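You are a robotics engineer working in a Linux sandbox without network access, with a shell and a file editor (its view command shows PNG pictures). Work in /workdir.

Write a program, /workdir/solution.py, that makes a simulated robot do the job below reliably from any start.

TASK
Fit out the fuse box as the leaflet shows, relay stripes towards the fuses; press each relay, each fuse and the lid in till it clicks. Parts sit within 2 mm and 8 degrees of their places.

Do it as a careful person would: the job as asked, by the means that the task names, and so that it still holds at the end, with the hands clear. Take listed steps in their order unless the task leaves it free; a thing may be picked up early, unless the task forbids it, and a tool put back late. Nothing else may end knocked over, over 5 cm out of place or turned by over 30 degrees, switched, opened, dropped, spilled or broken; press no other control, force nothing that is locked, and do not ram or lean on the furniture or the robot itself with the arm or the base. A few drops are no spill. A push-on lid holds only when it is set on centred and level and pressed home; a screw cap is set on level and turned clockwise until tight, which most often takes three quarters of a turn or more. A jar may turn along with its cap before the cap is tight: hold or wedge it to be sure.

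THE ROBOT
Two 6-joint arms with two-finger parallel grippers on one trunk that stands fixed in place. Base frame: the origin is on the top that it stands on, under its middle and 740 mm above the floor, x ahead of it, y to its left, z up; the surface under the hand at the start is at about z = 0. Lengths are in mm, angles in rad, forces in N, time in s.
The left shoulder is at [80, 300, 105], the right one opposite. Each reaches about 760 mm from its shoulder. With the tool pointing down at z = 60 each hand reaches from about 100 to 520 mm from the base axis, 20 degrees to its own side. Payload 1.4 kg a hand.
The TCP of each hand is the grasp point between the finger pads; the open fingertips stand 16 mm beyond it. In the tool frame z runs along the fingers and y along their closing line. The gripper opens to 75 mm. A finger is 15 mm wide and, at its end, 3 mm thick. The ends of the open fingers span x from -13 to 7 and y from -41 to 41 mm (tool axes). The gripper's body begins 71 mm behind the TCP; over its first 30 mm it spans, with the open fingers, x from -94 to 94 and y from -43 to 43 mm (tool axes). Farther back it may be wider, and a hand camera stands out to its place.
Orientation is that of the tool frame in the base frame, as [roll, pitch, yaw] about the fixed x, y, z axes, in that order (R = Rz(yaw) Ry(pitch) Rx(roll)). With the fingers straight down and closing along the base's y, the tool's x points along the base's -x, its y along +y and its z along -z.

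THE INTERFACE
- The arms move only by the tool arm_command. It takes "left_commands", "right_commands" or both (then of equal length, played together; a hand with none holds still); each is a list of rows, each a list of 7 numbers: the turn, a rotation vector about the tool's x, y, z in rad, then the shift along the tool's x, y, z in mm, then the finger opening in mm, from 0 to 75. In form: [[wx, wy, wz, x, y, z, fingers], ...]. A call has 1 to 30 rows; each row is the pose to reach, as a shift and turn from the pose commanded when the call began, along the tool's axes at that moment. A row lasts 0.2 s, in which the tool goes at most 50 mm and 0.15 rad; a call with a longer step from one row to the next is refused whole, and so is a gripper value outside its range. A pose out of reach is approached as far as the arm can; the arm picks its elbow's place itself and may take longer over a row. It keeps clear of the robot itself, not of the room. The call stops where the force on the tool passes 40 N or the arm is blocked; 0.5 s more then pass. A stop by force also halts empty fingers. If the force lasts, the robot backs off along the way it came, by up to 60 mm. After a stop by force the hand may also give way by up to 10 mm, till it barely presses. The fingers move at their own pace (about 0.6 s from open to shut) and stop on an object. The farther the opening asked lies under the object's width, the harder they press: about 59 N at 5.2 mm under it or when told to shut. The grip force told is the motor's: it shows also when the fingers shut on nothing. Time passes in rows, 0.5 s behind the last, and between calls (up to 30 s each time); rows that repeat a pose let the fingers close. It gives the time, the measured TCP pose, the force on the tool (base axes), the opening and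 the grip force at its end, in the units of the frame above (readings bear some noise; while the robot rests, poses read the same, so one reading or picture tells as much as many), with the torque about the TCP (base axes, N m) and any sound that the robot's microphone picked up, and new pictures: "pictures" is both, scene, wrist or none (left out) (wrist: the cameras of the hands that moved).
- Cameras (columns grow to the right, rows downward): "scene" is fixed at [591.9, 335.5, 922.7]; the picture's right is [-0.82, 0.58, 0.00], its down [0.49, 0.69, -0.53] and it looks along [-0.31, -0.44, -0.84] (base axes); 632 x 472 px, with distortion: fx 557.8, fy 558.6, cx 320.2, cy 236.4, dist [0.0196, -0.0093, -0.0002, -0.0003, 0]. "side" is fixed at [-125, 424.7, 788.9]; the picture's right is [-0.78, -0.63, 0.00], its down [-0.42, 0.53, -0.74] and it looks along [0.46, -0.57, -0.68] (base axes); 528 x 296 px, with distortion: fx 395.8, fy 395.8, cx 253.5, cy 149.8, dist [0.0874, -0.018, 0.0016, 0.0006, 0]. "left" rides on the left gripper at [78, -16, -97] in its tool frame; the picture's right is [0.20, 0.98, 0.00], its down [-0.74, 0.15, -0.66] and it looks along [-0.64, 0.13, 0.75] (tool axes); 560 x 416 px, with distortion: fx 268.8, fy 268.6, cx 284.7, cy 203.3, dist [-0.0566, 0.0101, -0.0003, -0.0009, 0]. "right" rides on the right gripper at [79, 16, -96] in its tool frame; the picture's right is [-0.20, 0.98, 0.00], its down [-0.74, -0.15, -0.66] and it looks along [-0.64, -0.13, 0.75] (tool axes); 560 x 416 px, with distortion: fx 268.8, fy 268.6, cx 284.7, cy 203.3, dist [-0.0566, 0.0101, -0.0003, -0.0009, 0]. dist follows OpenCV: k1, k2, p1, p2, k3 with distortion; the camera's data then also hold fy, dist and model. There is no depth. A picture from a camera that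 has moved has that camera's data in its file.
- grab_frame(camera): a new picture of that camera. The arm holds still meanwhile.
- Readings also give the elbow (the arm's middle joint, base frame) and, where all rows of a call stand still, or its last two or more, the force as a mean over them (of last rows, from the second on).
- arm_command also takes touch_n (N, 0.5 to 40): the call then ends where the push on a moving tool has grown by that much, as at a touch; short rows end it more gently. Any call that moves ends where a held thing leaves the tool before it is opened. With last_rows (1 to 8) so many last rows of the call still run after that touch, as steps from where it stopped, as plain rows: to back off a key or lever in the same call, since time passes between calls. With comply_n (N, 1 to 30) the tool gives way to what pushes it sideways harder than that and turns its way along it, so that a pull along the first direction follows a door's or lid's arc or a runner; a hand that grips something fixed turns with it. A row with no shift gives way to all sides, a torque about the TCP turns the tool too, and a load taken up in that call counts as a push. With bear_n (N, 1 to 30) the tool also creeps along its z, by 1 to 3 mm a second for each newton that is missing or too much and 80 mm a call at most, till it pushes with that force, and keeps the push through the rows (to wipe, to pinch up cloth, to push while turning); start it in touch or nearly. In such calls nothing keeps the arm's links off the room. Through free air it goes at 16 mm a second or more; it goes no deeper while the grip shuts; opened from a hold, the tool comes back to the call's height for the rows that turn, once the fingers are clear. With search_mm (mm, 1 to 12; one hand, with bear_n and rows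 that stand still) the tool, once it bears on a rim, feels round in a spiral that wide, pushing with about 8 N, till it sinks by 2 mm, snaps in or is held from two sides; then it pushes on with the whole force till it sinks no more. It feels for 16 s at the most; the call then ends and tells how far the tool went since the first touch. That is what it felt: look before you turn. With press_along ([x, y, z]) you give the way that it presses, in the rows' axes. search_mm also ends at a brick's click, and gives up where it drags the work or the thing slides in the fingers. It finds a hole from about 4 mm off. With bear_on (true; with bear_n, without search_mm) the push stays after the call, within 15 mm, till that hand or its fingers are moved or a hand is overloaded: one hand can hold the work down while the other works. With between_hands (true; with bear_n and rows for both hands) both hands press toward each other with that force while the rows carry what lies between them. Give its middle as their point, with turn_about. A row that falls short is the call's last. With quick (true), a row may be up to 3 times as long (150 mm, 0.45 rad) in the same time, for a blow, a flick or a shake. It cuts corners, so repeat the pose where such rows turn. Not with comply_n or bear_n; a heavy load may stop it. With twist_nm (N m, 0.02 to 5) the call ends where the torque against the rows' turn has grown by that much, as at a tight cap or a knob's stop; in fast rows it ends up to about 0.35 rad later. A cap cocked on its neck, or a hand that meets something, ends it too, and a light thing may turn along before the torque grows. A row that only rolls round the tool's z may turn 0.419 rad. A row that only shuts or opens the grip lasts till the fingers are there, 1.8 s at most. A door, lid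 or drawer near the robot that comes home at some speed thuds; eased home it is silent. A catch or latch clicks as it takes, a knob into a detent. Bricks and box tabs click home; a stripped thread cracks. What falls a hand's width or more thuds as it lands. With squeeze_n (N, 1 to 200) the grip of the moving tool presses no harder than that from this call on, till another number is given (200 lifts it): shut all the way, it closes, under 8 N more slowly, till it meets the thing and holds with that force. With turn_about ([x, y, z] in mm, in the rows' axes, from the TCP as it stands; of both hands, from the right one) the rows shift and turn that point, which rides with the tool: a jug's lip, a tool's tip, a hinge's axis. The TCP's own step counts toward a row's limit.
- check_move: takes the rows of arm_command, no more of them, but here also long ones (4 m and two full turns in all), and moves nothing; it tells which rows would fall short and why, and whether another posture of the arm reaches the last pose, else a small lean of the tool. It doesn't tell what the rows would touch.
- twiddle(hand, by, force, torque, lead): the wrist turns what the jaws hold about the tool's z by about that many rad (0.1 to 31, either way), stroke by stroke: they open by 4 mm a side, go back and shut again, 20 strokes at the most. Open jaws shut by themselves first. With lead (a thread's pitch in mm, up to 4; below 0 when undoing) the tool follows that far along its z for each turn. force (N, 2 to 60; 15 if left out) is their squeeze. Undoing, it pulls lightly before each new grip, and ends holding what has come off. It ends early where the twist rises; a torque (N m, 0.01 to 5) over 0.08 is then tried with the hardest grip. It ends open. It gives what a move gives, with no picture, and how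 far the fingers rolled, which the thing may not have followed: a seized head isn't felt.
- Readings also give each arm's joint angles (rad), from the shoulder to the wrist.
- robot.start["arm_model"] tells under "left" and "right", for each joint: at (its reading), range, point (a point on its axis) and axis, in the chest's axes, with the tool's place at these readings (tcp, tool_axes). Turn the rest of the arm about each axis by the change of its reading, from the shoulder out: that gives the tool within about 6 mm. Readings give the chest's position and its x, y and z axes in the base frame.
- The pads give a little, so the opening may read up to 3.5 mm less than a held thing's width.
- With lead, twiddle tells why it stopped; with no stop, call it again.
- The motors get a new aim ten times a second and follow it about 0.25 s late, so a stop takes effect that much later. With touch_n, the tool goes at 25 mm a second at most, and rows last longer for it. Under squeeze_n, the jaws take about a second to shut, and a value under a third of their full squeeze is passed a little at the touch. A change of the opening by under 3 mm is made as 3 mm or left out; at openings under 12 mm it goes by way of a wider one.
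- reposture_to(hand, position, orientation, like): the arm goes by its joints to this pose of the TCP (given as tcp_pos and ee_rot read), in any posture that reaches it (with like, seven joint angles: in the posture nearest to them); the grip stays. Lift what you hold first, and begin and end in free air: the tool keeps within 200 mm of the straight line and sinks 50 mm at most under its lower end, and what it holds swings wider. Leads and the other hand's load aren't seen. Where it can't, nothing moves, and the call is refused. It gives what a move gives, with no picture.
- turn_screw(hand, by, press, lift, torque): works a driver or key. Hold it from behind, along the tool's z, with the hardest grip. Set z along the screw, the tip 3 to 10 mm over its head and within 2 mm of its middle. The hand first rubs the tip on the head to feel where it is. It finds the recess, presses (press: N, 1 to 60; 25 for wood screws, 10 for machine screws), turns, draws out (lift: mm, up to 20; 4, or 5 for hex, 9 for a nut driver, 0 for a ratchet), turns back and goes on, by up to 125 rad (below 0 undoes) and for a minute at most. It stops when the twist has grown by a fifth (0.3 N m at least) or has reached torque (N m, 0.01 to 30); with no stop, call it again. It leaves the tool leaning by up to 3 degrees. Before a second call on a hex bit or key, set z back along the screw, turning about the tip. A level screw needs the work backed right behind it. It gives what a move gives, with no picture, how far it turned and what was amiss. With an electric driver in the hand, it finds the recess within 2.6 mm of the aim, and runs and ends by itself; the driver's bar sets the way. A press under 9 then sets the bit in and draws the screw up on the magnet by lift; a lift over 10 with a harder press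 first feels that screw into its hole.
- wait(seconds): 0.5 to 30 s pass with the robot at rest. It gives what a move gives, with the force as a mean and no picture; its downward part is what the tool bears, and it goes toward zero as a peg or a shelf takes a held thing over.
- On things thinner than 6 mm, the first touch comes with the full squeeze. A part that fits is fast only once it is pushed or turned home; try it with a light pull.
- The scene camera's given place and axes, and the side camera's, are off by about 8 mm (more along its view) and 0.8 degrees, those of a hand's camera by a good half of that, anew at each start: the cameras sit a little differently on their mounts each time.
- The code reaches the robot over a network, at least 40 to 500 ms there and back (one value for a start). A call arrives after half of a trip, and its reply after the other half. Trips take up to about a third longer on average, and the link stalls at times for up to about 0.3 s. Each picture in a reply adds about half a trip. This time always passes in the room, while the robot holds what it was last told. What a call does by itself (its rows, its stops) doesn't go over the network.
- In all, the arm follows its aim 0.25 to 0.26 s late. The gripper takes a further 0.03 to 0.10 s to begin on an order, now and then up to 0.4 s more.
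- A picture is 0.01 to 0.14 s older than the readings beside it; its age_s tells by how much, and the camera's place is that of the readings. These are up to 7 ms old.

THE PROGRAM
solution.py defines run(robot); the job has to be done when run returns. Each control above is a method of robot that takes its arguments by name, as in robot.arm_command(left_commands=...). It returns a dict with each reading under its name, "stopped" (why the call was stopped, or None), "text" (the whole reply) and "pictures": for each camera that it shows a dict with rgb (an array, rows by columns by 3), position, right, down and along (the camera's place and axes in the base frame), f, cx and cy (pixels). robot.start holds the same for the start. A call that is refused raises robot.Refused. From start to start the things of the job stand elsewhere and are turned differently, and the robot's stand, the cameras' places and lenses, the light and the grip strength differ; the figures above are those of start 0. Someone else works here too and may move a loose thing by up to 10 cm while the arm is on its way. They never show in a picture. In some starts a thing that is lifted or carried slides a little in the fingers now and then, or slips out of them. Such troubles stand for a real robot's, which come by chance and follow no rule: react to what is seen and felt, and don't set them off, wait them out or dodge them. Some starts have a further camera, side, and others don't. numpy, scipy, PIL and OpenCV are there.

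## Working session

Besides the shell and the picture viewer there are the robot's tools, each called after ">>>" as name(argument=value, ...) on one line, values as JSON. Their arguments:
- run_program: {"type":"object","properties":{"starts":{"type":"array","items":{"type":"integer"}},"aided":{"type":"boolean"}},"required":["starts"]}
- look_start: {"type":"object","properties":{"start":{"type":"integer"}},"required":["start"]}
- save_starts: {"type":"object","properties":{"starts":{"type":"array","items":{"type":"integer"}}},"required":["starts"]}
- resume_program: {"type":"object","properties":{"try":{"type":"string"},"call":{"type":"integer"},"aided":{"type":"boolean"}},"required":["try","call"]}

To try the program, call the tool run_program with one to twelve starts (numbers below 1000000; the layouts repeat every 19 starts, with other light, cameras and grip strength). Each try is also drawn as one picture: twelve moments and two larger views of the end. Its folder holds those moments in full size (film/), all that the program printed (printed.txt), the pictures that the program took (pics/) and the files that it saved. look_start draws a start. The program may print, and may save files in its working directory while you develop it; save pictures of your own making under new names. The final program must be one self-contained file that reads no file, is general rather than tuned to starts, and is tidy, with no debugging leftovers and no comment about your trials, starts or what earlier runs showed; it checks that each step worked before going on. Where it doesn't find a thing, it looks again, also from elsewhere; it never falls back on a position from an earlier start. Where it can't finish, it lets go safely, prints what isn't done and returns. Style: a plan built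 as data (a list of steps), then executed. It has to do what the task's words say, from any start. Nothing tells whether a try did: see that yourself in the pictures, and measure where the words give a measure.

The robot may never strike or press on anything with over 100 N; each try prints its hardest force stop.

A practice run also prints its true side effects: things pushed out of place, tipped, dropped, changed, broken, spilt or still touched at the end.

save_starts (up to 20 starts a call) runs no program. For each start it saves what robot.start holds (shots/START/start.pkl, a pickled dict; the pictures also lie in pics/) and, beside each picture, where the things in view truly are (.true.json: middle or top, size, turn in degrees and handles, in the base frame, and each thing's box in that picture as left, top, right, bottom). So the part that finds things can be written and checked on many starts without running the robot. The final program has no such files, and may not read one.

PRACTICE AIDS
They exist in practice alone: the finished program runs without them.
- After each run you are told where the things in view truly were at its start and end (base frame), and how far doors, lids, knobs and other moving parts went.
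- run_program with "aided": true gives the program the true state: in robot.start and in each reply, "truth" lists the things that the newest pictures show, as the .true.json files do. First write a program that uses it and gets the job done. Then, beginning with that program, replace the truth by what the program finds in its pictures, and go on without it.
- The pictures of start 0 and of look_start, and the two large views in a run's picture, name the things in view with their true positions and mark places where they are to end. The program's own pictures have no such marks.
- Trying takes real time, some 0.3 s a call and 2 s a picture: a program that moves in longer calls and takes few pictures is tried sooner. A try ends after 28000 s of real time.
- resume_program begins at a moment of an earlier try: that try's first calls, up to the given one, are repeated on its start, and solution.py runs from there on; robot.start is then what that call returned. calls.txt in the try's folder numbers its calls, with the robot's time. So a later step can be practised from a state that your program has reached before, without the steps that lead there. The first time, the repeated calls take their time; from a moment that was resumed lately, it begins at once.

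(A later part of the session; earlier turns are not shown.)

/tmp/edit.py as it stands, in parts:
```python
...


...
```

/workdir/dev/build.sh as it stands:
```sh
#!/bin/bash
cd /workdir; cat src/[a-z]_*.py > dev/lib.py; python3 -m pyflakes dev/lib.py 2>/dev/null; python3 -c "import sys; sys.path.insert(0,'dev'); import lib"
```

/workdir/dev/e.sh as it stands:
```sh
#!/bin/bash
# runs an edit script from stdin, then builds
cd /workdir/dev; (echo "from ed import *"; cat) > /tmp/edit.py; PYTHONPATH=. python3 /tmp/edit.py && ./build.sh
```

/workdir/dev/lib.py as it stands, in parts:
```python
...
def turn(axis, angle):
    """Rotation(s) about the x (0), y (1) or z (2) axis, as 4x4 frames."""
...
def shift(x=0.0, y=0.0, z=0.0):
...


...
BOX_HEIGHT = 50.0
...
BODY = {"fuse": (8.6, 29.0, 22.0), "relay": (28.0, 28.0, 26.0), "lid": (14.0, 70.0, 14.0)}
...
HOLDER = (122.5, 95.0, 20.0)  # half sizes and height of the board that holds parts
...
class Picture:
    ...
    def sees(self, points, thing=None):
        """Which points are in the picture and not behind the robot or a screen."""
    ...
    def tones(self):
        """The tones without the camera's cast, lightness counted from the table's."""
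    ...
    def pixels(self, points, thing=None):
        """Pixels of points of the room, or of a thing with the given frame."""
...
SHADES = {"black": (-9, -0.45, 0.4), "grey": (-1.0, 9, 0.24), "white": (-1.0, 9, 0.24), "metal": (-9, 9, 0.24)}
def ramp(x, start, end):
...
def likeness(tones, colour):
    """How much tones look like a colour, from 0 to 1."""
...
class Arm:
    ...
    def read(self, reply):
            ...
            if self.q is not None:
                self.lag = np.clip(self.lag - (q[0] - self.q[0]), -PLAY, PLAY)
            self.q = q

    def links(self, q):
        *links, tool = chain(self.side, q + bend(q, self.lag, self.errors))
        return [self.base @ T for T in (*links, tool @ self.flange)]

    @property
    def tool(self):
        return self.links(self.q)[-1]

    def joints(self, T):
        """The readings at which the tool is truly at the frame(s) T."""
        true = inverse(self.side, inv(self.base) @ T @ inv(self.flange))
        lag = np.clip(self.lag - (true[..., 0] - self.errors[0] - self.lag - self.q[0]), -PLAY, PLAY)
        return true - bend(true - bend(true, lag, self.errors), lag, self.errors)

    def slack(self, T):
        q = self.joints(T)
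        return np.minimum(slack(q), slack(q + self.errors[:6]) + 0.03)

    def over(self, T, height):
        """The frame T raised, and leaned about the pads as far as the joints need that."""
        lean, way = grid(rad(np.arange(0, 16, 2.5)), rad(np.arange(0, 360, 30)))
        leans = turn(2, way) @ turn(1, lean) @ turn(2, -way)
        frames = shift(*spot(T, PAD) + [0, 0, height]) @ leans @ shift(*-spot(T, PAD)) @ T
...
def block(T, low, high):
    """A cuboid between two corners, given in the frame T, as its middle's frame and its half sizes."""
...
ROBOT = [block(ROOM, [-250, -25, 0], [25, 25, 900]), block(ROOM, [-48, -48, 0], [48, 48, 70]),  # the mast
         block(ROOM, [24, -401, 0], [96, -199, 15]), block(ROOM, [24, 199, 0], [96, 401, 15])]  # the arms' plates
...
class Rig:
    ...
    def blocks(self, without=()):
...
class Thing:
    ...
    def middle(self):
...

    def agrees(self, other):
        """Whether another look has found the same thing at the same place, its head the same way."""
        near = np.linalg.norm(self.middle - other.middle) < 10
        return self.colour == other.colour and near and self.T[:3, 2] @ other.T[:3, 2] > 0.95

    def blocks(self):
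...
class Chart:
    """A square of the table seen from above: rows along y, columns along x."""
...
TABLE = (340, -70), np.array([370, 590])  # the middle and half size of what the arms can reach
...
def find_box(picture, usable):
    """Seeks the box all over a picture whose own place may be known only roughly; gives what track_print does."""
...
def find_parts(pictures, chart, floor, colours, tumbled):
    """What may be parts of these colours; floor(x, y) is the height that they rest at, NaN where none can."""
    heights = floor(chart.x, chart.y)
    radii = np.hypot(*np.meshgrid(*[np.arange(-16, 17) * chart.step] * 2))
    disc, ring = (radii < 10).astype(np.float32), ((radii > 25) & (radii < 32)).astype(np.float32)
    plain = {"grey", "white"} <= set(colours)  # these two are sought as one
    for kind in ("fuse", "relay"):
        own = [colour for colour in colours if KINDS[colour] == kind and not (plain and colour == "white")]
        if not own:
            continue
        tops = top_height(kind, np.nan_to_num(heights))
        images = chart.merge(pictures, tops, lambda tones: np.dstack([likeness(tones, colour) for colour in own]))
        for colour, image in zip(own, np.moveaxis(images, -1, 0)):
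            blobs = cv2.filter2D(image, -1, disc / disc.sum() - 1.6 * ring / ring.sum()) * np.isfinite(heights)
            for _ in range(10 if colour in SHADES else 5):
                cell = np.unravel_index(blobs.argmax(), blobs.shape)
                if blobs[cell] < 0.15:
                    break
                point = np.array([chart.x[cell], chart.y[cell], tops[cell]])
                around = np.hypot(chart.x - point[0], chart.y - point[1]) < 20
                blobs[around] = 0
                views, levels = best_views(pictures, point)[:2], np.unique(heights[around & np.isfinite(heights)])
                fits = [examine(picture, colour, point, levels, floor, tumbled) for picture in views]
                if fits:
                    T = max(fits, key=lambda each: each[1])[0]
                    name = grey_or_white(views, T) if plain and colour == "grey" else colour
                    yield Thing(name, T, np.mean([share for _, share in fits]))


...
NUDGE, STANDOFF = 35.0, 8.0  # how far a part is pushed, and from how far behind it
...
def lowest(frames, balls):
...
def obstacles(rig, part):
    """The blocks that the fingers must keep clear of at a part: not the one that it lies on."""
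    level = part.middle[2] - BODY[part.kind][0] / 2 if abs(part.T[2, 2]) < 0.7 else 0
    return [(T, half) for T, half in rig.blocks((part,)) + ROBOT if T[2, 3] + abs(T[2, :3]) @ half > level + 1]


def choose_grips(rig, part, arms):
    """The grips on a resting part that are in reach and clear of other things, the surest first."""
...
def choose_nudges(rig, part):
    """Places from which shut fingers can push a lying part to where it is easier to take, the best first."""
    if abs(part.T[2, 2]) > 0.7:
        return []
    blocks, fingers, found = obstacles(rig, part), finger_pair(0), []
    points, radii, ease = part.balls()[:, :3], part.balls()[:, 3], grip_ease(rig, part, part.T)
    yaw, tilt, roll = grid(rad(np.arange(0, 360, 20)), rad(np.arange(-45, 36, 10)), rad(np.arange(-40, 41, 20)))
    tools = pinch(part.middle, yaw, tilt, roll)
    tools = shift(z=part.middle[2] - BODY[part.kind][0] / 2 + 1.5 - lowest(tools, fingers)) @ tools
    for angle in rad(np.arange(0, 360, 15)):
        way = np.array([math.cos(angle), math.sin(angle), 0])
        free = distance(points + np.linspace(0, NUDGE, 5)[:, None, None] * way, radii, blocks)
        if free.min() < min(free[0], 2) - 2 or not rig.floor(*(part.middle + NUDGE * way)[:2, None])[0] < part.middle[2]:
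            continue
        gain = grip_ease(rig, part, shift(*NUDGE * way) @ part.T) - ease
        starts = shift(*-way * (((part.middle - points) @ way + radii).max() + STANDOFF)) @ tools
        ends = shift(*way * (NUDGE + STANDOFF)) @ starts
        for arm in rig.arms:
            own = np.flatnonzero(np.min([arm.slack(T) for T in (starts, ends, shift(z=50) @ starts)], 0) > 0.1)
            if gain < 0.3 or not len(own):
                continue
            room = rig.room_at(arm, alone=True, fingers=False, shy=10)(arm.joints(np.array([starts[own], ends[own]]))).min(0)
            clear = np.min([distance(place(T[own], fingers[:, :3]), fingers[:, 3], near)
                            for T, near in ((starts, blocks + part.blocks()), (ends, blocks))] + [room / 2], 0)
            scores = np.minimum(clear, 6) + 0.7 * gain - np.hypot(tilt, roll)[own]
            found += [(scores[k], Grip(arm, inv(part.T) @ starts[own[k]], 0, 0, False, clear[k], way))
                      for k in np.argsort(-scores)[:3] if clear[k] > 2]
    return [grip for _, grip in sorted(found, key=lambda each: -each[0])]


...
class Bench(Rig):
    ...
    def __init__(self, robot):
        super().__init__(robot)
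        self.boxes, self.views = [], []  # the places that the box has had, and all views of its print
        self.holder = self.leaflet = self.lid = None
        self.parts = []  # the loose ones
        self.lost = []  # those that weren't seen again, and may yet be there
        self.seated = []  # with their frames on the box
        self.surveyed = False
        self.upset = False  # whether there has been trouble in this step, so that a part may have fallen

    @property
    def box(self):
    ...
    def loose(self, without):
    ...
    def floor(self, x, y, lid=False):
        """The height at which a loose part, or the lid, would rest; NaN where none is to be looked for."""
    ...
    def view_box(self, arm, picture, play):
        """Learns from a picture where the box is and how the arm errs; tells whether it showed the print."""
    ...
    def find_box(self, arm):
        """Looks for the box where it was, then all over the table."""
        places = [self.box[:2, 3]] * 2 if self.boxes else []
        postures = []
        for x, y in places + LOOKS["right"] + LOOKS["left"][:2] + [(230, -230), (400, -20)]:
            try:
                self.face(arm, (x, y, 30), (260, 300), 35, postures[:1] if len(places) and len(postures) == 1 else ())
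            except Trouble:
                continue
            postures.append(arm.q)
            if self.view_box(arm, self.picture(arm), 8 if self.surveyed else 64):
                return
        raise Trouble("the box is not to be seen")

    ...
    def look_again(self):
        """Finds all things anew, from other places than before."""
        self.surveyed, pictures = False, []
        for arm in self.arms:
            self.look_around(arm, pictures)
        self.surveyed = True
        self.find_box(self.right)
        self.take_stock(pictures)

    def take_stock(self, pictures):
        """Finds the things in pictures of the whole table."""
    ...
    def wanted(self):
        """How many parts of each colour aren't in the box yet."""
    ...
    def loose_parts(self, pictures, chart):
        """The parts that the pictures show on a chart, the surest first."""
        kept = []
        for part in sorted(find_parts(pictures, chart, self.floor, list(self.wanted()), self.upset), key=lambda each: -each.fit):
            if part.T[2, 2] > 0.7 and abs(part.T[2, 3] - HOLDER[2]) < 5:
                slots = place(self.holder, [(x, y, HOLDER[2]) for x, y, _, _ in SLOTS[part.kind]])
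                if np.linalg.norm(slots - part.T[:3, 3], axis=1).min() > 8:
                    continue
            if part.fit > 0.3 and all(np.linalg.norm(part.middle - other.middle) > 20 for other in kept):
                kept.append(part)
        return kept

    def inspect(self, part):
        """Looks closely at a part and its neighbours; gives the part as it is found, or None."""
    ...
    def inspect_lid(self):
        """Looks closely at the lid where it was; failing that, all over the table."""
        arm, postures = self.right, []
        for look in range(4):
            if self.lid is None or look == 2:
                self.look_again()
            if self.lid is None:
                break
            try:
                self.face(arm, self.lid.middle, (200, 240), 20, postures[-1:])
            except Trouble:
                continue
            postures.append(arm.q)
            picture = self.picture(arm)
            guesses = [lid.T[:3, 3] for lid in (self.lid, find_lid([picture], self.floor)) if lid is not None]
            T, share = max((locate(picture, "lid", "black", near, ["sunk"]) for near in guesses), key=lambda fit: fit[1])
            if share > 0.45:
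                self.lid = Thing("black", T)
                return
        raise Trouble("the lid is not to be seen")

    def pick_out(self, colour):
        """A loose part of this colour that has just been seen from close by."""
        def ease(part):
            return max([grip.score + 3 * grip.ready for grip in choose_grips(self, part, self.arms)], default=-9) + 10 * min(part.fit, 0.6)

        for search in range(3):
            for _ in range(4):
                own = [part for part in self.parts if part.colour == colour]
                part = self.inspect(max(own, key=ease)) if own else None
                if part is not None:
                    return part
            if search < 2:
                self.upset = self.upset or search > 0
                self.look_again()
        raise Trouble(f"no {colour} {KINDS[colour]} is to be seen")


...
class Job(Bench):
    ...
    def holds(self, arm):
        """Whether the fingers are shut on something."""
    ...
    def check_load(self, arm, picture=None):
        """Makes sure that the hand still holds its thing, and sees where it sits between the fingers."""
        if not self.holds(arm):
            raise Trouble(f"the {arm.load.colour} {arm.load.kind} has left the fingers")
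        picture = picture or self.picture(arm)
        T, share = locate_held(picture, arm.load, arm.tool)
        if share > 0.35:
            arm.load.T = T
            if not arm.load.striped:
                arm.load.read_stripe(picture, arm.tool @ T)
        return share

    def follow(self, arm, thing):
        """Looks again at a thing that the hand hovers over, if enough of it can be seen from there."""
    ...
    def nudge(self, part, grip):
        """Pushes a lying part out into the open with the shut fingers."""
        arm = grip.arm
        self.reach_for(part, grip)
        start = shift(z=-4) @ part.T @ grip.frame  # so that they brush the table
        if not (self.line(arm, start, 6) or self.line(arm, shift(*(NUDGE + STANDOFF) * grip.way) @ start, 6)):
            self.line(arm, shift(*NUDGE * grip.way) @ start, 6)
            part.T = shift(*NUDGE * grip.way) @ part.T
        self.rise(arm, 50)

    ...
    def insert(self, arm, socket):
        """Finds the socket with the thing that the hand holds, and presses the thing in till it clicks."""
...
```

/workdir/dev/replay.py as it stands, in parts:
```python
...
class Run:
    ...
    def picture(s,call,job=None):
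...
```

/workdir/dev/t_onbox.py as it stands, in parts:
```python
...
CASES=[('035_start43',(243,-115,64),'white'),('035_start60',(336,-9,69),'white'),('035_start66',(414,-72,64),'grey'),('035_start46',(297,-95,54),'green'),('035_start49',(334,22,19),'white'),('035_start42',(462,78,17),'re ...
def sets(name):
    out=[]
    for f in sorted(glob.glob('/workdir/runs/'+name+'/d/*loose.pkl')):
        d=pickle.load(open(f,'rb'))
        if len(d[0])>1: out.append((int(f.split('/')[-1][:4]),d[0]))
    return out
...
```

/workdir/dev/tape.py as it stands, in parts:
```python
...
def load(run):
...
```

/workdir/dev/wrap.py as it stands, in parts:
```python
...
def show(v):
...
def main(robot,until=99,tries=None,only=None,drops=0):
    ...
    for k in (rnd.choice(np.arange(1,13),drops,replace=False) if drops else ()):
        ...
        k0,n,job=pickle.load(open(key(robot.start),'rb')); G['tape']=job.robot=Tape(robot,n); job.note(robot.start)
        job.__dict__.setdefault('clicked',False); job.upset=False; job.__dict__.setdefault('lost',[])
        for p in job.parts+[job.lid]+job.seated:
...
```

```bash
cd /workdir; dev/e.sh <<'EOF'
sub('g_scene','''    plain = {"grey", "white"} <= set(colours)  # these two are sought as one
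''','''    plain = {"grey", "white"} <= set(colours)  # these two are sought as one

    def marks(tones, colour):
        if not (tumbled and colour in SHADES):
            return likeness(tones, colour)
        light = cv2.morphologyEx(tones[..., 2], cv2.MORPH_OPEN, np.ones((5, 5)))
        lighter = ramp(cv2.morphologyEx(light, cv2.MORPH_TOPHAT, np.ones((25, 25))), 0.05, 0.25)
        return likeness(tones, colour) * np.where(heights < BOX_HEIGHT, 1, lighter)  # the box is grey, too

''')
sub('g_scene','np.dstack([likeness(tones, colour) for colour in own]))','np.dstack([marks(tones, colour) for colour in own]))')
sub('g_scene','''    def agrees(self, other):''','''    @property
    def sunk(self):
        """Whether it stands in a slot of the holder."""
        return self.T[2, 2] > 0.7 and abs(self.T[2, 3] - HOLDER[2]) < 5

    @property
    def level(self):
        """The height of its lowest point."""
        return min(T[2, 3] - abs(T[2, :3]) @ half for T, half in self.blocks())

    def agrees(self, other):''')
sub('i_bench','''            if part.T[2, 2] > 0.7 and abs(part.T[2, 3] - HOLDER[2]) < 5:
''','''            if part.sunk:
''')
sub('h_plan','''    level = part.middle[2] - BODY[part.kind][0] / 2 if abs(part.T[2, 2]) < 0.7 else 0
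    return [(T, half) for T, half in rig.blocks((part,)) + ROBOT if T[2, 3] + abs(T[2, :3]) @ half > level + 1]''',
'''    return [(T, half) for T, half in rig.blocks((part,)) + ROBOT if T[2, 3] + abs(T[2, :3]) @ half > part.level + 1]''')
sub('h_plan','''can push a lying part to where it is easier to take, the best first."""
    if abs(part.T[2, 2]) > 0.7:''','''can push a part to where it is easier to take, the best first."""
    if part.sunk:''')
sub('h_plan','shift(z=part.middle[2] - BODY[part.kind][0] / 2 + 1.5 - lowest(tools, fingers)) @ tools','shift(z=part.level + 1.5 - lowest(tools, fingers)) @ tools')
sub('h_plan','not rig.floor(*(part.middle + NUDGE * way)[:2, None])[0] < part.middle[2]:','not rig.floor(*(part.middle + NUDGE * way)[:2, None])[0] < part.level + 2:')
sub('j_job','Pushes a lying part out','Pushes a part out')
sub('i_bench','''        """Looks for the box where it was, then all over the table."""''','''        """Looks for the box where it was, then all over the table; gives the picture that shows it."""''')
sub('i_bench','''            if self.view_box(arm, self.picture(arm), 8 if self.surveyed else 64):
                return
''','''            picture = self.picture(arm)
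            if self.view_box(arm, picture, 8 if self.surveyed else 64):
                return picture
''')
sub('i_bench','''        self.surveyed = True
        self.find_box(self.right)
        self.take_stock(pictures)
''','''        self.surveyed = True
        self.take_stock(pictures + [self.find_box(self.right)])
        self.fallen = False
''')
sub('i_bench','''so that a part may have fallen
''','''so that a part may have fallen
        self.fallen = False  # whether one has, and hasn't been looked for yet
''')
sub('i_bench','''        """A loose part of this colour that has just been seen from close by."""''','''        """A loose part that has just been seen from close by: one that lies on the box, else one of this colour."""''')
sub('i_bench','''        for search in range(3):
            for _ in range(4):
                own = [part for part in self.parts if part.colour == colour]
                part = self.inspect(max(own, key=ease)) if own else None
                if part is not None:
                    return part
            if search < 2:
                self.upset = self.upset or search > 0
                self.look_again()
''','''        for search in range(3):
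            if search or self.fallen:
                self.upset = self.upset or search > 1
                self.look_again()
            for _ in range(5):
                own = ([part for part in self.parts if part.middle[2] > BOX_HEIGHT]
                       or [part for part in self.parts if part.colour == colour])
                part = self.inspect(max(own, key=ease)) if own else None
                if part is not None:
                    return part
''')
sub('j_job','''            if not self.holds(arm):
                arm.load = None
''','''            if arm.load is not None and not self.holds(arm):
                arm.load, self.fallen = None, True
''')
sub('dev/wrap.py',"job.__dict__.setdefault('lost',[])","job.__dict__.setdefault('lost',[]); job.fallen=False")
sub('dev/replay.py',"job.__dict__.setdefault('lost',[])","job.__dict__.setdefault('lost',[]); job.fallen=False")
EOF
cat > dev/t_onbox2.py <<'EOF'
import sys; sys.path.insert(0,'/workdir/dev')
from t_onbox import *
for name,at,colour in CASES[:3]:
    r=Run(name)
    for c,pics in sets(name)[1:6]:
        job=r.job(c); job.upset=True
        t=time.time(); parts=job.loose_parts(pics,Chart(*TABLE,2))
        print(name,c,'%.0fs'%(time.time()-t),len(parts),sum(job.wanted().values()),[show(p) for p in parts if p.middle[2]>50],at)
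EOF
python3 dev/t_onbox2.py
```

```text
035_start43 230 32s 14 11 ['<white [ 246.  -108.8   64. ] z[0.6 0.8 0. ] fit0.84>'] (243, -115, 64)
035_start43 289 35s 13 11 ['<white [ 247.1 -111.2   64. ] z[0.5 0.8 0. ] fit0.65>'] (243, -115, 64)
035_start43 339 31s 15 11 ['<white [ 245.4 -109.    64. ] z[-0.5 -0.8  0. ] fit0.74>'] (243, -115, 64)
035_start43 387 30s 14 11 ['<white [ 245.3 -109.5   64. ] z[ 0.5  0.8 -0. ] fit0.66>'] (243, -115, 64)
035_start43 437 31s 16 11 ['<white [ 245.2 -109.9   64. ] z[-0.8  0.5  0. ] fit0.61>', '<grey [ 205.5 -141.2   64. ] z[-0.2 -1.  -0. ] fit0.37>'] (243, -115, 64)
035_start60 275 33s 13 11 ['<white [335.4  -7.8  74. ] z[-0.  0.  1.] fit0.47>', '<grey [272.6  58.7  63. ] z[-0.  0. -1.] fit0.33>'] (336, -9, 69)
035_start60 342 31s 11 11 ['<white [338.5 -10.6  74. ] z[-0.  0.  1.] fit0.55>'] (336, -9, 69)
035_start60 402 29s 14 11 ['<white [328.7 -19.2  64. ] z[ 1. -0.  0.] fit0.63>', '<grey [ 349.7 -153.    63. ] z[ 0. -0. -1.] fit0.44>'] (336, -9, 69)
035_start60 465 30s 12 11 ['<white [336.4  -9.5  74. ] z[ 0. -0.  1.] fit0.79>', '<grey [ 350.5 -140.4   63. ] z[ 0.  0. -1.] fit0.40>'] (336, -9, 69)
035_start60 524 32s 11 11 ['<white [335.4  -9.   74. ] z[ 0. -0.  1.] fit0.64>'] (336, -9, 69)
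035_start66 299 31s 18 10 ['<grey [420.6 -75.6  63. ] z[-0.  0. -1.] fit0.37>', '<grey [187.  -72.9  74. ] z[0. 0. 1.] fit0.36>'] (414, -72, 64)
035_start66 362 32s 13 10 ['<grey [420.5 -74.8  63. ] z[-0.  0. -1.] fit0.51>'] (414, -72, 64)
035_start66 424 31s 14 10 ['<grey [417.8 -72.7  63. ] z[-0. -0. -1.] fit0.49>', '<grey [ 381.1 -139.8   64. ] z[ 0. -1.  0.] fit0.40>'] (414, -72, 64)
035_start66 487 29s 16 10 ['<grey [ 221.6 -144.1   63. ] z[ 0.  0. -1.] fit0.49>', '<grey [419.3 -75.5  63. ] z[-0. -0. -1.] fit0.40>'] (414, -72, 64)
035_start66 546 35s 15 10 ['<grey [419.6 -74.6  64. ] z[-0.3 -1.   0. ] fit0.60>'] (414, -72, 64)
```

```bash
cd /workdir; ls -la --time-style=full-iso runs/036_start101 | head -20; for s in 43 60 66 46 49 42; do grep -n "INJECTED\|=== STEP" runs/035_start$s/log.txt | grep -B1 INJECTED | cut -c1-150; done
```

```text
total 1624
drwxr-xr-x  4 agent agent    4096 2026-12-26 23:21:56.361201978 +0000 .
drwxr-xr-x 50 agent agent    4096 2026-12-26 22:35:44.989085086 +0000 ..
-rw-r--r--  1 agent agent   20598 1970-01-01 00:00:00.000000000 +0000 calls.txt
drwxr-xr-x  2 agent agent    4096 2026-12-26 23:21:56.057201965 +0000 film
-rw-r--r--  1 agent agent 1480072 1970-01-01 00:00:00.000000000 +0000 film.png
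drwxr-xr-x  2 agent agent   20480 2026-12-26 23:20:18.922761500 +0000 pics
-rw-r--r--  1 agent agent      82 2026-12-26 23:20:56.005199432 +0000 printed.txt
-rw-r--r--  1 agent agent  115897 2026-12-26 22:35:44.324581080 +0000 solution.py
144: 134  288.5  === STEP 2 relay 2, white
183: 176  379.8        !! INJECTED DROP ('hover', 1, 0.6507569913142054) right white [ 250.5 -155.3  147.6]
176: 162  347.1  === STEP 2 relay 2, white
216: 210  433.7        !! INJECTED DROP ('hover', 2, 0.09311319974613598) right white [337.1  -8.  117.4]
112:  94  203.1  === STEP 1 relay 1, grey
137: 124  255.1        !! INJECTED DROP ('hover', 1, 0.6364938010959185) right grey [365.4 -65.1 113.8]
335: 333  719.5  === STEP 4 relay 4, teal
353: 350  753.5        !! INJECTED DROP ('offer', 1, 0.4510131769002964) left teal [424.5  64.7  96.7]
--
644: 617 1292.8  === STEP 7 fuse 3, green
670: 647 1347.7        !! INJECTED DROP ('hover', 2, 0.2079960172672512) right green [322.6 -87.9  88.6]
164: 153  333.1  === STEP 2 relay 2, white
203: 196  417.9        !! INJECTED DROP ('hover', 1, 0.3123328144189537) right white [340.9 -24.2  88.5]
108:  98  244.4  === STEP 1 relay 1, grey
139: 130  319.4        !! INJECTED DROP ('offer', 1, 0.45404844966979074) left grey [172.4  99.4  61.6]
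--
566: 575 1290.0  === STEP 9 fuse 5, yellow
626: 639 1432.5        !! INJECTED DROP ('hover', 1, 0.6452503140279653) right yellow [347.  -27.5 128.8]
```

```bash
cd /workdir; ls shots/0 shots/0/pics; python3 -c "
import json
for t in json.load(open('shots/0/pics/000_scene.true.json')): print(t)
" | cut -c1-220 | head -30; ls runs/036_start101/pics | head -5
```

```text
shots/0:
pics
start.pkl

shots/0/pics:
000_left.json
000_left.png
000_left.true.json
000_right.json
000_right.png
000_right.true.json
000_scene.json
000_scene.png
000_scene.true.json
000_side.json
000_side.png
000_side.true.json
time_s
things
000_left.json
000_left.png
000_right.json
000_right.png
000_scene.json
```

```bash
cd /workdir; cat > dev/t_leaf.py <<'EOF'
import sys; sys.path.insert(0,'/workdir/dev')
from replay import *
import os
names=sorted(d for d in os.listdir('runs') if d[:3] in('033','034','035'))
seen={}
for n in names:
    s=int(n.split('start')[1])
    if s%19 in seen: continue
    fs=sorted(glob.glob('runs/'+n+'/d/*loose.pkl'))
    if not fs: continue
    pics=pickle.load(open(fs[0],'rb'))[0]
    st=sorted(glob.glob('runs/'+n+'/d/*state*.pkl'))
    if not st: continue
    job=pickle.load(open(st[0],'rb'))[2]
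    if job.leaflet is None: print('none',n); continue
    P=job.leaflet@turn(1,rad(20))@shift(0,0,140)@turn(1,-math.pi/2)@turn(2,-math.pi/2)
    x,y=np.meshgrid(np.arange(-215,215,1.3),np.arange(140,-140,-1.3)); pts=np.stack([x,y,0*x],-1).reshape(-1,3)
    best=max(pics,key=lambda p:p.sees(pts[::50],P).mean()-np.linalg.norm(p.pose[:3,3]-P[:3,3])/3000)
    im=cv2.remap(best.rgb,best.pixels(pts,P).reshape(*x.shape,2).astype(np.float32),None,cv2.INTER_LINEAR)
    cv2.putText(im,str(s),(3,14),0,.5,(255,0,0),1); seen[s%19]=im
print(sorted(seen))
ims=[seen[k] for k in sorted(seen)]; ims+=[0*ims[0]]*(-len(ims)%5)
cv2.imwrite('v/a.png',np.vstack([np.hstack(ims[k:k+5]) for k in range(0,len(ims),5)])[...,::-1])
EOF
python3 dev/t_leaf.py
```

```text
[0, 1, 2, 3, 4, 5, 6, 7, 8, 9, 10, 11, 12, 13, 14, 15, 16, 17, 18]
```

View /workdir/v/a.png

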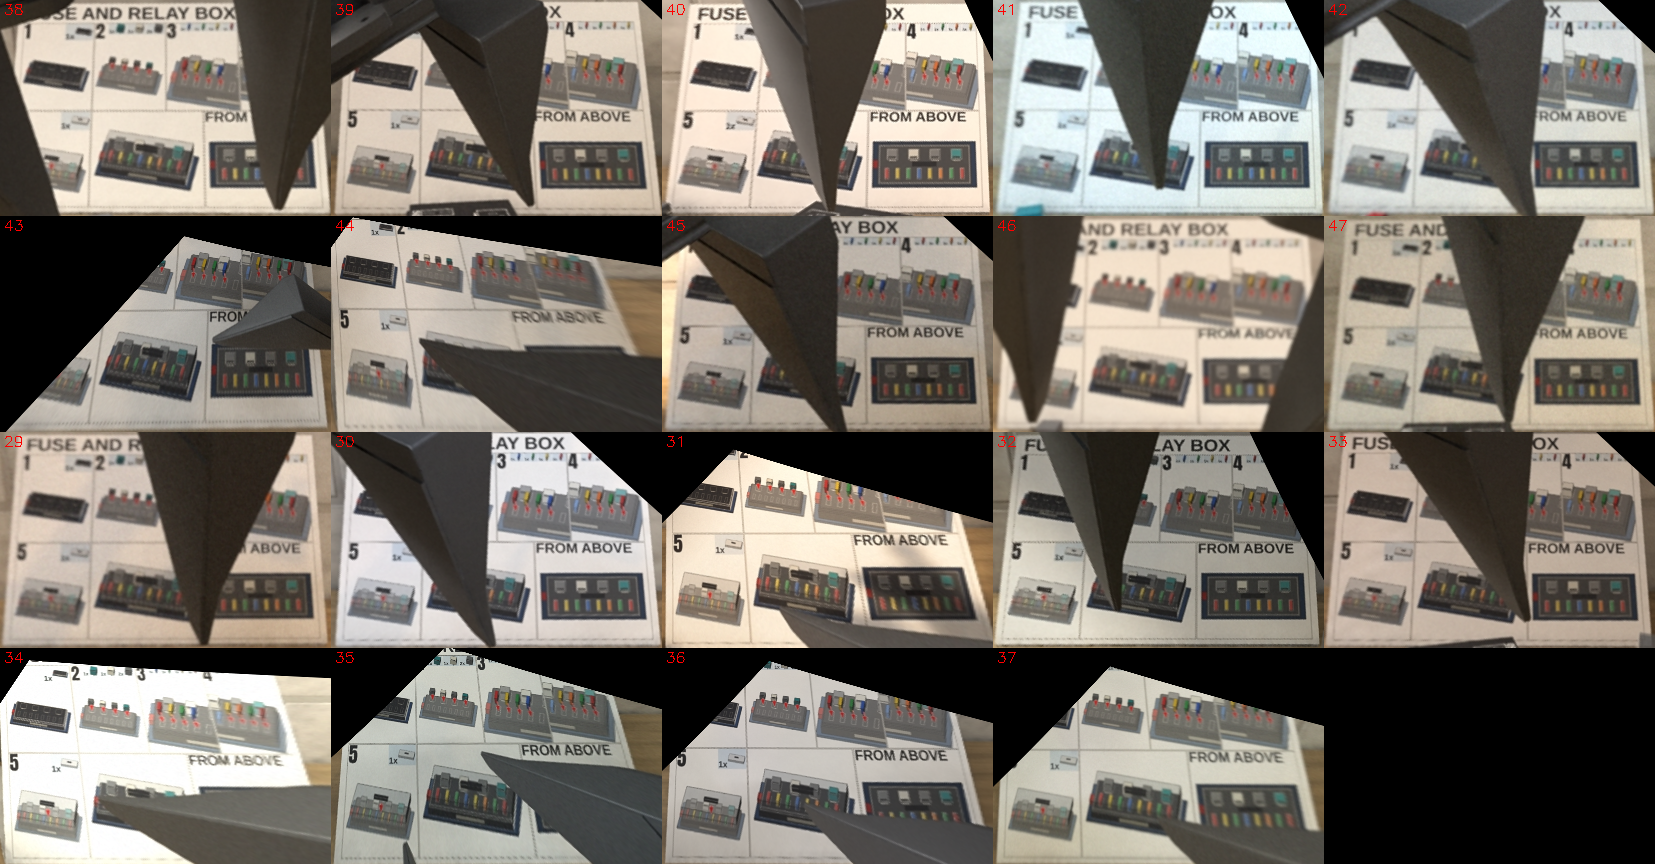

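```bash
cd /workdir; cat > dev/t_stand.py <<'EOF'
import sys; sys.path.insert(0,'/workdir/dev')
from t_onbox import *
for name,at,colour in CASES[4:]:
    r=Run(name)
    c,pics=sets(name)[-1]
    job=r.job(c); job.upset=True
    job.take_stock(pics)
    part=min(job.parts,key=lambda p:np.linalg.norm(p.middle-at)); print(show(part),part.level,at)
    t=time.time(); print([show(g) for g in choose_grips(job,part,job.arms)[:3]])
    print([show(g) for g in choose_nudges(job,part)[:5]],time.time()-t)
EOF
python3 dev/t_stand.py; grep -n "TROUBLE" runs/035_start39/log.txt runs/035_start42/log.txt runs/035_start48/log.txt runs/035_start50/log.txt runs/035_start62/log.txt | cut -c1-170
```

```text
<white [331.4  21.6  13. ] z[ 0.  0. -1.] fit0.63> -2.9049378115431068e-05 (334, 22, 19)
[]
['<grip right w0 o0 ready0 s2.9>[-1.  -0.3  0. ]', '<grip right w0 o0 ready0 s2.7>[-1.  -0.3  0. ]', '<grip left w0 o0 ready0 s3.7>[1. 0. 0.]', '<grip right w0 o0 ready0 s3.3>[1. 0. 0.]', '<grip right w0 o0 ready0 s2.2>[-1.  -0.3  0. ]'] 2.327526330947876
<red [187.5 525.2  11. ] z[-0.  0. -1.] fit0.39> -3.853759581673444e-06 (462, 78, 17)
[]
[] 0.7873682975769043
runs/035_start39/log.txt:68:  66  139.2        TROUBLE no place to look from
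runs/035_start39/log.txt:73:  72  154.1        TROUBLE no place to look from
runs/035_start39/log.txt:78:  77  163.6        TROUBLE no place to look from
runs/035_start39/log.txt:83:  85  175.8        TROUBLE no place to look from
runs/035_start39/log.txt:85:  85  175.8        TROUBLE no place to look from
runs/035_start39/log.txt:89:  89  186.7        TROUBLE no place to look from
runs/035_start39/log.txt:244: 247  523.7        TROUBLE the relay's stripe can't be made out
runs/035_start39/log.txt:306: 307  638.1        TROUBLE the teal relay has left the fingers
runs/035_start39/log.txt:322: 323  676.8              TROUBLE no place to look from
runs/035_start39/log.txt:324: 323  676.8              TROUBLE no place to look from
runs/035_start39/log.txt:329: 329  687.0              TROUBLE no place to look from
runs/035_start39/log.txt:339: 348  722.7              TROUBLE no place to look from
runs/035_start39/log.txt:342: 350  729.4              TROUBLE no place to look from
runs/035_start39/log.txt:347: 357  741.3              TROUBLE no place to look from
runs/035_start39/log.txt:851: 866 1767.5        TROUBLE stopped on the way: the held thing left the tool
runs/035_start39/log.txt:871: 893 1813.4              TROUBLE no place to look from
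runs/035_start39/log.txt:884: 917 1852.0              TROUBLE no place to look from
runs/035_start39/log.txt:886: 917 1852.0              TROUBLE no place to look from
runs/035_start42/log.txt:62:  54  130.5        TROUBLE no place to look from
runs/035_start42/log.txt:64:  54  130.5        TROUBLE no place to look from
runs/035_start42/log.txt:73:  74  168.0        TROUBLE no place to look from
runs/035_start42/log.txt:82:  88  198.7        TROUBLE no place to look from
runs/035_start42/log.txt:87:  97  222.4        TROUBLE no place to look from
runs/035_start42/log.txt:89:  97  222.4        TROUBLE no place to look from
runs/035_start42/log.txt:91:  97  222.4        TROUBLE no place to look from
runs/035_start42/log.txt:93:  97  222.4        TROUBLE no place to look from
runs/035_start42/log.txt:140: 132  322.1        TROUBLE stopped on the way: the held thing left the tool
runs/035_start42/log.txt:580: 586 1315.5          TROUBLE the fingers shut to 0 mm on the yellow fuse
runs/035_start42/log.txt:627: 641 1435.5        TROUBLE stopped on the way: the held thing left the tool
runs/035_start42/log.txt:642: 658 1465.0              TROUBLE no place to look from
runs/035_start42/log.txt:660: 697 1541.6              TROUBLE no place to look from
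runs/035_start42/log.txt:662: 697 1541.6              TROUBLE no place to look from
runs/035_start42/log.txt:666: 703 1551.0              TROUBLE no place to look from
runs/035_start42/log.txt:871: 909 2013.3        TROUBLE the red fuse has left the fingers
runs/035_start42/log.txt:884: 918 2032.6              TROUBLE no place to look from
runs/035_start42/log.txt:889: 925 2044.7              TROUBLE no place to look from
runs/035_start42/log.txt:892: 928 2054.7              TROUBLE no place to look from
runs/035_start42/log.txt:898: 935 2072.1              TROUBLE no place to look from
runs/035_start42/log.txt:906: 950 2103.5              TROUBLE no place to look from
runs/035_start42/log.txt:910: 954 2111.2              TROUBLE no place to look from
runs/035_start42/log.txt:927: 973 2159.2        TROUBLE the fingers can't get at the red fuse
runs/035_start42/log.txt:940: 978 2171.6        TROUBLE the fingers can't get at the red fuse
runs/035_start42/log.txt:952: 985 2190.7            TROUBLE no place to look from
runs/035_start42/log.txt:968: 998 2226.8            TROUBLE no place to look from
runs/035_start42/log.txt:969: 998 2226.8        TROUBLE the fingers can't get at the red fuse
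runs/035_start42/log.txt:983:1000 2230.4            TROUBLE no place to look from
runs/035_start42/log.txt:986:1000 2230.4            TROUBLE no place to look from
runs/035_start42/log.txt:989:1002 2237.4            TROUBLE no place to look from
runs/035_start42/log.txt:990:1002 2237.4        TROUBLE the fingers can't get at the red fuse
runs/035_start48/log.txt:64:  55  117.5        TROUBLE no place to look from
runs/035_start48/log.txt:69:  61  124.1        TROUBLE no place to look from
runs/035_start48/log.txt:71:  61  124.1        TROUBLE no place to look from
runs/035_start48/log.txt:73:  61  124.1        TROUBLE no place to look from
runs/035_start48/log.txt:81:  74  147.2        TROUBLE no place to look from
runs/035_start48/log.txt:399: 392  753.5        TROUBLE the yellow fuse has left the fingers
runs/035_start48/log.txt:598: 615 1149.9              TROUBLE no place to look from
runs/035_start48/log.txt:602: 619 1159.1              TROUBLE no place to look from
runs/035_start48/log.txt:605: 621 1161.5              TROUBLE no place to look from
runs/035_start48/log.txt:616: 642 1198.7              TROUBLE no place to look from
runs/035_start48/log.txt:619: 644 1201.5              TROUBLE no place to look from
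runs/035_start48/log.txt:624: 650 1213.1              TROUBLE no place to look from
runs/035_start48/log.txt:657: 679 1262.9        TROUBLE the yellow fuse is no longer where it was
runs/035_start48/log.txt:671: 690 1282.8        TROUBLE the yellow fuse is no longer where it was
runs/035_start48/log.txt:808: 840 1551.2        TROUBLE the green fuse has left the fingers
runs/035_start48/log.txt:821: 848 1566.3              TROUBLE no place to look from
runs/035_start48/log.txt:826: 854 1574.5              TROUBLE no place to look from
runs/035_start48/log.txt:828: 854 1574.5              TROUBLE no place to look from
runs/035_start48/log.txt:832: 860 1582.3              TROUBLE no place to look from
runs/035_start48/log.txt:840: 872 1602.8              TROUBLE no place to look from
runs/035_start48/log.txt:844: 877 1608.2              TROUBLE no place to look from
runs/035_start48/log.txt:848: 882 1620.0              TROUBLE no place to look from
runs/035_start50/log.txt:64:  56  122.7        TROUBLE no place to look from
runs/035_start50/log.txt:70:  66  142.4        TROUBLE no place to look from
runs/035_start50/log.txt:72:  66  142.4        TROUBLE no place to look from
runs/035_start50/log.txt:76:  71  152.4        TROUBLE no place to look from
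runs/035_start50/log.txt:85:  84  179.3        TROUBLE no place to look from
runs/035_start50/log.txt:89:  90  190.0        TROUBLE no place to look from
runs/035_start50/log.txt:93:  94  201.7        TROUBLE no place to look from
runs/035_start50/log.txt:198: 184  422.1        TROUBLE stopped on the way: the held thing left the tool
runs/035_start50/log.txt:217: 207  463.2              TROUBLE no place to look from
runs/035_start50/log.txt:228: 224  495.5              TROUBLE no place to look from
runs/035_start50/log.txt:230: 224  495.5              TROUBLE no place to look from
runs/035_start50/log.txt:579: 547 1167.1        TROUBLE the red fuse has left the fingers
runs/035_start50/log.txt:875: 799 1660.9      TROUBLE the green fuse doesn't go in
runs/035_start62/log.txt:65:  60   96.6        TROUBLE no place to look from
runs/035_start62/log.txt:68:  62   99.9        TROUBLE no place to look from
runs/035_start62/log.txt:70:  62   99.9        TROUBLE no place to look from
runs/035_start62/log.txt:75:  69  112.0        TROUBLE no place to look from
runs/035_start62/log.txt:77:  69  112.0        TROUBLE no place to look from
runs/035_start62/log.txt:85:  82  136.9        TROUBLE no place to look from
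runs/035_start62/log.txt:87:  82  136.9        TROUBLE no place to look from
runs/035_start62/log.txt:90:  85  141.6        TROUBLE no place to look from
runs/035_start62/log.txt:593: 565 1075.5        TROUBLE stopped on the way: the held thing left the tool
runs/035_start62/log.txt:605: 572 1085.3              TROUBLE no place to look from
runs/035_start62/log.txt:612: 584 1108.3              TROUBLE no place to look from
runs/035_start62/log.txt:616: 588 1113.7              TROUBLE no place to look from
runs/035_start62/log.txt:624: 601 1135.9              TROUBLE no place to look from
runs/035_start62/log.txt:630: 609 1147.6              TROUBLE no place to look from
runs/035_start62/log.txt:635: 613 1157.5              TROUBLE no place to look from
runs/035_start62/log.txt:637: 613 1157.5              TROUBLE no place to look from
runs/035_start62/log.txt:848: 824 1568.2        TROUBLE the red fuse has left the fingers
runs/035_start62/log.txt:868: 850 1610.7              TROUBLE no place to look from
runs/035_start62/log.txt:871: 852 1616.4              TROUBLE no place to look from
runs/035_start62/log.txt:880: 867 1643.6              TROUBLE no place to look from
runs/035_start62/log.txt:884: 871 1649.8              TROUBLE no place to look from
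runs/035_start62/log.txt:887: 873 1652.9              TROUBLE no place to look from
runs/035_start62/log.txt:889: 873 1652.9              TROUBLE no place to look from
runs/035_start62/log.txt:892: 875 1657.3              TROUBLE no place to look from
runs/035_start62/log.txt:895: 875 1657.3              TROUBLE no place to look from
runs/035_start62/log.txt:897: 875 1657.3              TROUBLE no place to look from
runs/035_start62/log.txt:968: 944 1802.8        TROUBLE no place to look from
runs/035_start62/log.txt:970: 944 1802.8        TROUBLE no place to look from
```

```bash
cd /workdir; dev/e.sh <<'EOF'
sub('i_bench','''    def blocks(self, without=()):
        edge = 520 if self.holder is None else max(self.holder[1, 3] + 340, 450)
        blocks = [ROBOT[0], BLIND_SPOT, block(ROOM, [-200, edge, 0], [900, 1200, 160]), block(ROOM, [300, edge + 80, 0], [900, 1200, 300])]
''','''    @property
    def edge(self):
        """How far to the left the table is this job's; other things stand beyond."""
        return 520 if self.holder is None else max(self.holder[1, 3] + 340, 450)

    def blocks(self, without=()):
        blocks = [ROBOT[0], BLIND_SPOT, block(ROOM, [-200, self.edge, 0], [900, 1200, 160]),
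                  block(ROOM, [300, self.edge + 80, 0], [900, 1200, 300])]
''')
sub('i_bench','''(np.hypot(x, y) < 66)] = np.nan''','''(np.hypot(x, y) < 66) | (y > self.edge - 15)] = np.nan''')
EOF
python3 dev/t_stand.py; sed -n 222,246p runs/035_start39/log.txt | cut -c1-200; sed -n 562,582p runs/035_start42/log.txt | cut -c1-200
```

```text
<white [331.4  21.6  13. ] z[ 0.  0. -1.] fit0.63> -2.9049378115431068e-05 (334, 22, 19)
[]
['<grip right w0 o0 ready0 s2.9>[-1.  -0.3  0. ]', '<grip right w0 o0 ready0 s2.7>[-1.  -0.3  0. ]', '<grip left w0 o0 ready0 s3.7>[1. 0. 0.]', '<grip right w0 o0 ready0 s3.3>[1. 0. 0.]', '<grip right w0 o0 ready0 s2.2>[-1.  -0.3  0. ]'] 2.4381513595581055
<red [187.5 524.2  11. ] z[-0.  0. -1.] fit0.45> -4.466943265057921e-06 (462, 78, 17)
[]
[] 0.7794497013092041
 214  456.5        follow moved [0.  0.  1.6 0.4 1.7 0. ] <grey [387.4 171.2  33. ] z[-0. -0.  1.] fit0.64> true grey relay [387. 172.  28.]
 216  464.4        shut left <grey [387.4 171.2  33. ] z[-0. -0.  1.] fit0.64> [  0.   -0.  -88.7 387.4 171.2  20. ] 28.00
 219  467.3        held grey moved [-0.   0.   0.   0.2  0.2  0.1] share 0.77 at [386.  171.   86.3] true grey relay [385. 172.  81.]
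 219  467.3      lay_down left
 219  467.3        park right
 224  479.4      pick_out grey
 224  479.4        inspect <grey [266.5 286.6  14. ] z[-0.5  0.9  0. ] fit1.00>
 224  479.4          park right
 224  479.4          face left [266.5 286.6  14. ] (170 200 240) 20 ()
 226  481.6          -> <grey [269.4 277.   14. ] z[-0.4  0.9  0. ] fit0.73>
 226  481.6        -> <grey [269.4 277.   14. ] z[-0.4  0.9  0. ] fit0.73>
 226  481.6      park right
 228  485.0      pick <grey [269.4 277.   14. ] z[-0.4  0.9  0. ] fit0.73> <grip left w28 o42 ready1 s6.4>
 228  485.0        park right
 231  491.9        follow moved [ 0.1 -0.  -0.   0.  -0.3  1.4] <grey [268.5 278.1  14. ] z[-0.4  0.9 -0. ] fit0.73> true grey relay [270. 273.  14.]
 233  499.8        shut left <grey [268.5 278.1  14. ] z[-0.4  0.9 -0. ] fit0.73> [-49.7 -79.7 -49.7 274.2 266.4  14. ] 28.00
 236  503.2        held grey moved [-0.  -0.   0.   0.4  0.1  0.3] share 0.66 at [267.3 279.2  70.4] true grey relay [269. 273.  71.]
 236  503.2    hand_over [ 0.  0.  0. 31. 30.  0.]
 236  503.2      offer [ 0.  0.  0. 31. 30.  0.]
 240  509.4        held grey moved [ 0.  -0.  -0.  -0.1 -0.3 -0.1] share 0.89 at [235.9 -11.9  91. ] true grey relay [240.  -9.  88.]
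 244  516.4        offered moved [ 0.  -0.   0.   0.6 -0.  -0.2] share 0.83 NO STRIPE
 245  518.0        park right
 247  523.7        TROUBLE the relay's stripe can't be made out
 247  523.7  recover
 247  523.7    lay_down left
 571 1282.4      at [  1.4  -3.3 -14.3] deg [-0.6 -0.4  0.1] F [ 1.3 -0.1 16.7]
 572 1284.6      at [ -0.4  -1.  -12.6] deg [0.4 0.3 0. ] F [0.8 0.8 2. ]
 573 1286.9      at [ -0.2  -0.5 -12.5] deg [ 0.2 -0.   0.1] F [-0.6 -0.1  0.3]
 573 1286.9    let_go right [  0.    0.    0.  -15.5 -27.    0. ]
 575 1290.0  === STEP 9 fuse 5, yellow
 575 1290.0  fit yellow 5
 575 1290.0    fetch yellow
 575 1290.0      pick_out yellow
 575 1290.0        inspect <yellow [432.3   0.7   4.3] z[-0.7 -0.7  0. ] fit1.00>
 575 1290.0          park right
 577 1293.9          face left [432.3   0.7   4.3] (170 200 240) 20 ()
 579 1298.0          -> <yellow [433.9   1.1   4.3] z[-0.7 -0.7  0. ] fit1.00>
 579 1298.0        -> <yellow [433.9   1.1   4.3] z[-0.7 -0.7  0. ] fit1.00>
 579 1298.0      park right
 580 1300.2      pick <yellow [433.9   1.1   4.3] z[-0.7 -0.7  0. ] fit1.00> <grip left w34 o48 ready0 s5.3>
 580 1300.2        park right
 582 1304.3        follow moved [-0.2  0.  -0.  -0.   0.7  0.7] <yellow [432.9   1.1   4.3] z[-0.7 -0.7  0. ] fit1.00> true yellow fuse [436.   6.   4.]
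 584 1312.8        shut left <yellow [432.9   1.1   4.3] z[-0.7 -0.7  0. ] fit1.00> [ 36.5 -84.5  36.5 440.5   9.1   4.3] 34.00
 586 1315.5          TROUBLE the fingers shut to 0 mm on the yellow fuse
 586 1315.5  recover
 587 1317.4  fit yellow 5
```

```bash
cd /workdir; python3 - <<'EOF'
import glob,re,collections
C=collections.Counter()
for f in sorted(glob.glob('runs/03[2-5]*/log.txt')):
    L=open(f).read().splitlines()
    for i,l in enumerate(L):
        m=re.search(r' pick <(\w+) .*<grip (\w+) w(\d+) o(\d+) ready(\d) s([-\d.]+)',l)
        if m:
            ind=len(l[12:])-len(l[12:].lstrip()); out='ok'
            for k in L[i+1:i+14]:
                if len(k[12:])-len(k[12:].lstrip())<=ind and '!!' not in k: break
                if 'INJECTED' in k: out='inj'; break
                if 'TROUBLE' in k: out=re.sub(r'\b(red|yellow|green|blue|orange|grey|white|teal)\b','',k.split('TROUBLE')[1]); break
            C[(m[3],out)]+=1
            if out not in('ok','inj'): print(f[5:16],l[:5],m[0][-40:],out)
for k in sorted(C): print(k,C[k])
EOF
ls runs/035_start39/o | grep 0244; ls runs/035_start42/o | grep 058
```

```text
032_start21  355   fit0.71> <grip left w28 o33 ready1 s1.6  the fingers met something above the  relay
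032_start25  904   fit0.54> <grip left w29 o43 ready1 s5.6  the  fuse is no longer where it was
032_start25  916   fit0.83> <grip left w29 o43 ready1 s5.6  the  fuse is no longer where it was
032_start25  924   fit0.98> <grip left w29 o43 ready1 s6.3  the  fuse is no longer where it was
032_start25  931   fit1.00> <grip left w29 o43 ready1 s6.1  the  fuse is no longer where it was
032_start27  335   fit0.72> <grip left w29 o43 ready1 s6.7  the  fuse is no longer where it was
032_start27  489  fit1.00> <grip right w34 o48 ready0 s4.0  the fingers shut to 21 mm on the  fuse
032_start28  450   fit1.00> <grip left w29 o43 ready1 s6.7  the  fuse is no longer where it was
033_start32  546  fit0.97> <grip right w29 o43 ready0 s6.3  the  fuse is no longer where it was
033_start36   99   fit0.78> <grip left w28 o42 ready1 s6.0  the  relay is no longer where it was
034_start39   99   fit0.65> <grip left w28 o42 ready1 s6.0  the  relay is no longer where it was
034_start41  119   fit0.77> <grip left w28 o42 ready1 s6.4  the  relay is no longer where it was
034_start43   97   fit0.79> <grip left w28 o42 ready1 s5.0  the  relay is no longer where it was
035_start42  580   fit1.00> <grip left w34 o48 ready0 s5.3  the fingers shut to 0 mm on the  fuse
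035_start42  900   fit0.78> <grip left w34 o48 ready0 s2.6  the  fuse has left the fingers
035_start46  269   fit0.70> <grip left w28 o42 ready1 s5.5  the  relay is no longer where it was
035_start48  676  fit0.91> <grip right w29 o43 ready0 s4.5  the  fuse is no longer where it was
035_start48  687  fit1.00> <grip right w29 o43 ready0 s4.5  the  fuse is no longer where it was
('14', 'ok') 21
('28', ' the  relay is no longer where it was') 5
('28', ' the fingers met something above the  relay') 1
('28', 'inj') 2
('28', 'ok') 230
('29', ' the  fuse is no longer where it was') 9
('29', 'inj') 7
('29', 'ok') 298
('34', ' the  fuse has left the fingers') 1
('34', ' the fingers shut to 0 mm on the  fuse') 1
('34', ' the fingers shut to 21 mm on the  fuse') 1
('34', 'ok') 34
('37', 'ok') 18
0244_offer.jpg
0582_follow.jpg
```

```bash
cd /workdir; python3 -c "
import cv2,numpy as np,pickle,sys
sys.path.insert(0,'dev')
from replay import *
a=cv2.imread('runs/035_start39/o/0244_offer.jpg'); b=cv2.imread('runs/035_start42/o/0582_follow.jpg')
p,c,T0=pickle.load(open('runs/035_start39/d/0244_offer.pkl','rb'))
c=p.pixels([[0,0,20]],T0)[0]; im=cv2.resize(cv2.getRectSubPix(p.rgb,(100,100),tuple(map(float,c))),None,fx=3,fy=3,interpolation=cv2.INTER_CUBIC)[...,::-1]
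L=[cv2.imread(f) for f in sorted(glob.glob('runs/035_start48/o/06[789]*follow.jpg'))[:2]]
cv2.imwrite('v/a.png',np.hstack([a,im,b]+L))
"; sed -n 645,672p runs/035_start48/log.txt | cut -c1-190
```

```text
 667 1246.2      park right
 668 1246.2         !! check  no clear posture reaches the last pose from here; it does with the tool turned by [0.227, 0.105, -0.052] rad about the base axes)
 668 1246.2      park left
 672 1256.3         !! check ; no clear posture reaches the last pose from here; it does with the tool turned by [0.087, 0.244, 0.017] rad about the base axes)
 672 1256.3      park right
 673 1256.3         !! check  no clear posture reaches the last pose from here; it does with the tool turned by [0.192, 0.087, -0.157] rad about the base axes)
 673 1256.3      park right
 674 1256.3         !! check  no clear posture reaches the last pose from here; it does with the tool turned by [0.227, 0.105, -0.052] rad about the base axes)
 674 1256.3      park left
 676 1257.6      pick <yellow [ 50.4 143.9   4.3] z[-0.5  0.9  0. ] fit0.91> <grip right w29 o43 ready0 s4.5>
 676 1257.6        park left
 679 1262.9        follow moved [-0.  0.  0.  0.  0.  0.] <yellow [ 50.4 143.9   4.3] z[-0.5  0.9  0. ] fit0.91> true yellow fuse [ 55. 137.   4.]
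 679 1262.9        TROUBLE the yellow fuse is no longer where it was
 679 1262.9  recover
 679 1262.9  fit yellow 5
 679 1262.9    fetch yellow
 679 1262.9      pick_out yellow
 679 1262.9        inspect <yellow [ 50.4 143.9   4.3] z[-0.5  0.9  0. ] fit0.91>
 679 1262.9          park right
 681 1268.5          face left [ 50.4 143.9   4.3] (170 200 240) 20 ()
 684 1272.8          -> <yellow [ 49.6 143.8   4.3] z[-0.5  0.9  0. ] fit1.00>
 684 1272.8        -> <yellow [ 49.6 143.8   4.3] z[-0.5  0.9  0. ] fit1.00>
 684 1272.8      park left
 687 1277.5      pick <yellow [ 49.6 143.8   4.3] z[-0.5  0.9  0. ] fit1.00> <grip right w29 o43 ready0 s4.5>
 687 1277.5        park left
 690 1282.8        follow moved [ 0.  0. -0.  0.  0.  0.] <yellow [ 49.6 143.8   4.3] z[-0.5  0.9  0. ] fit1.00> true yellow fuse [ 55. 137.   4.]
 690 1282.8        TROUBLE the yellow fuse is no longer where it was
 690 1282.8  recover
```

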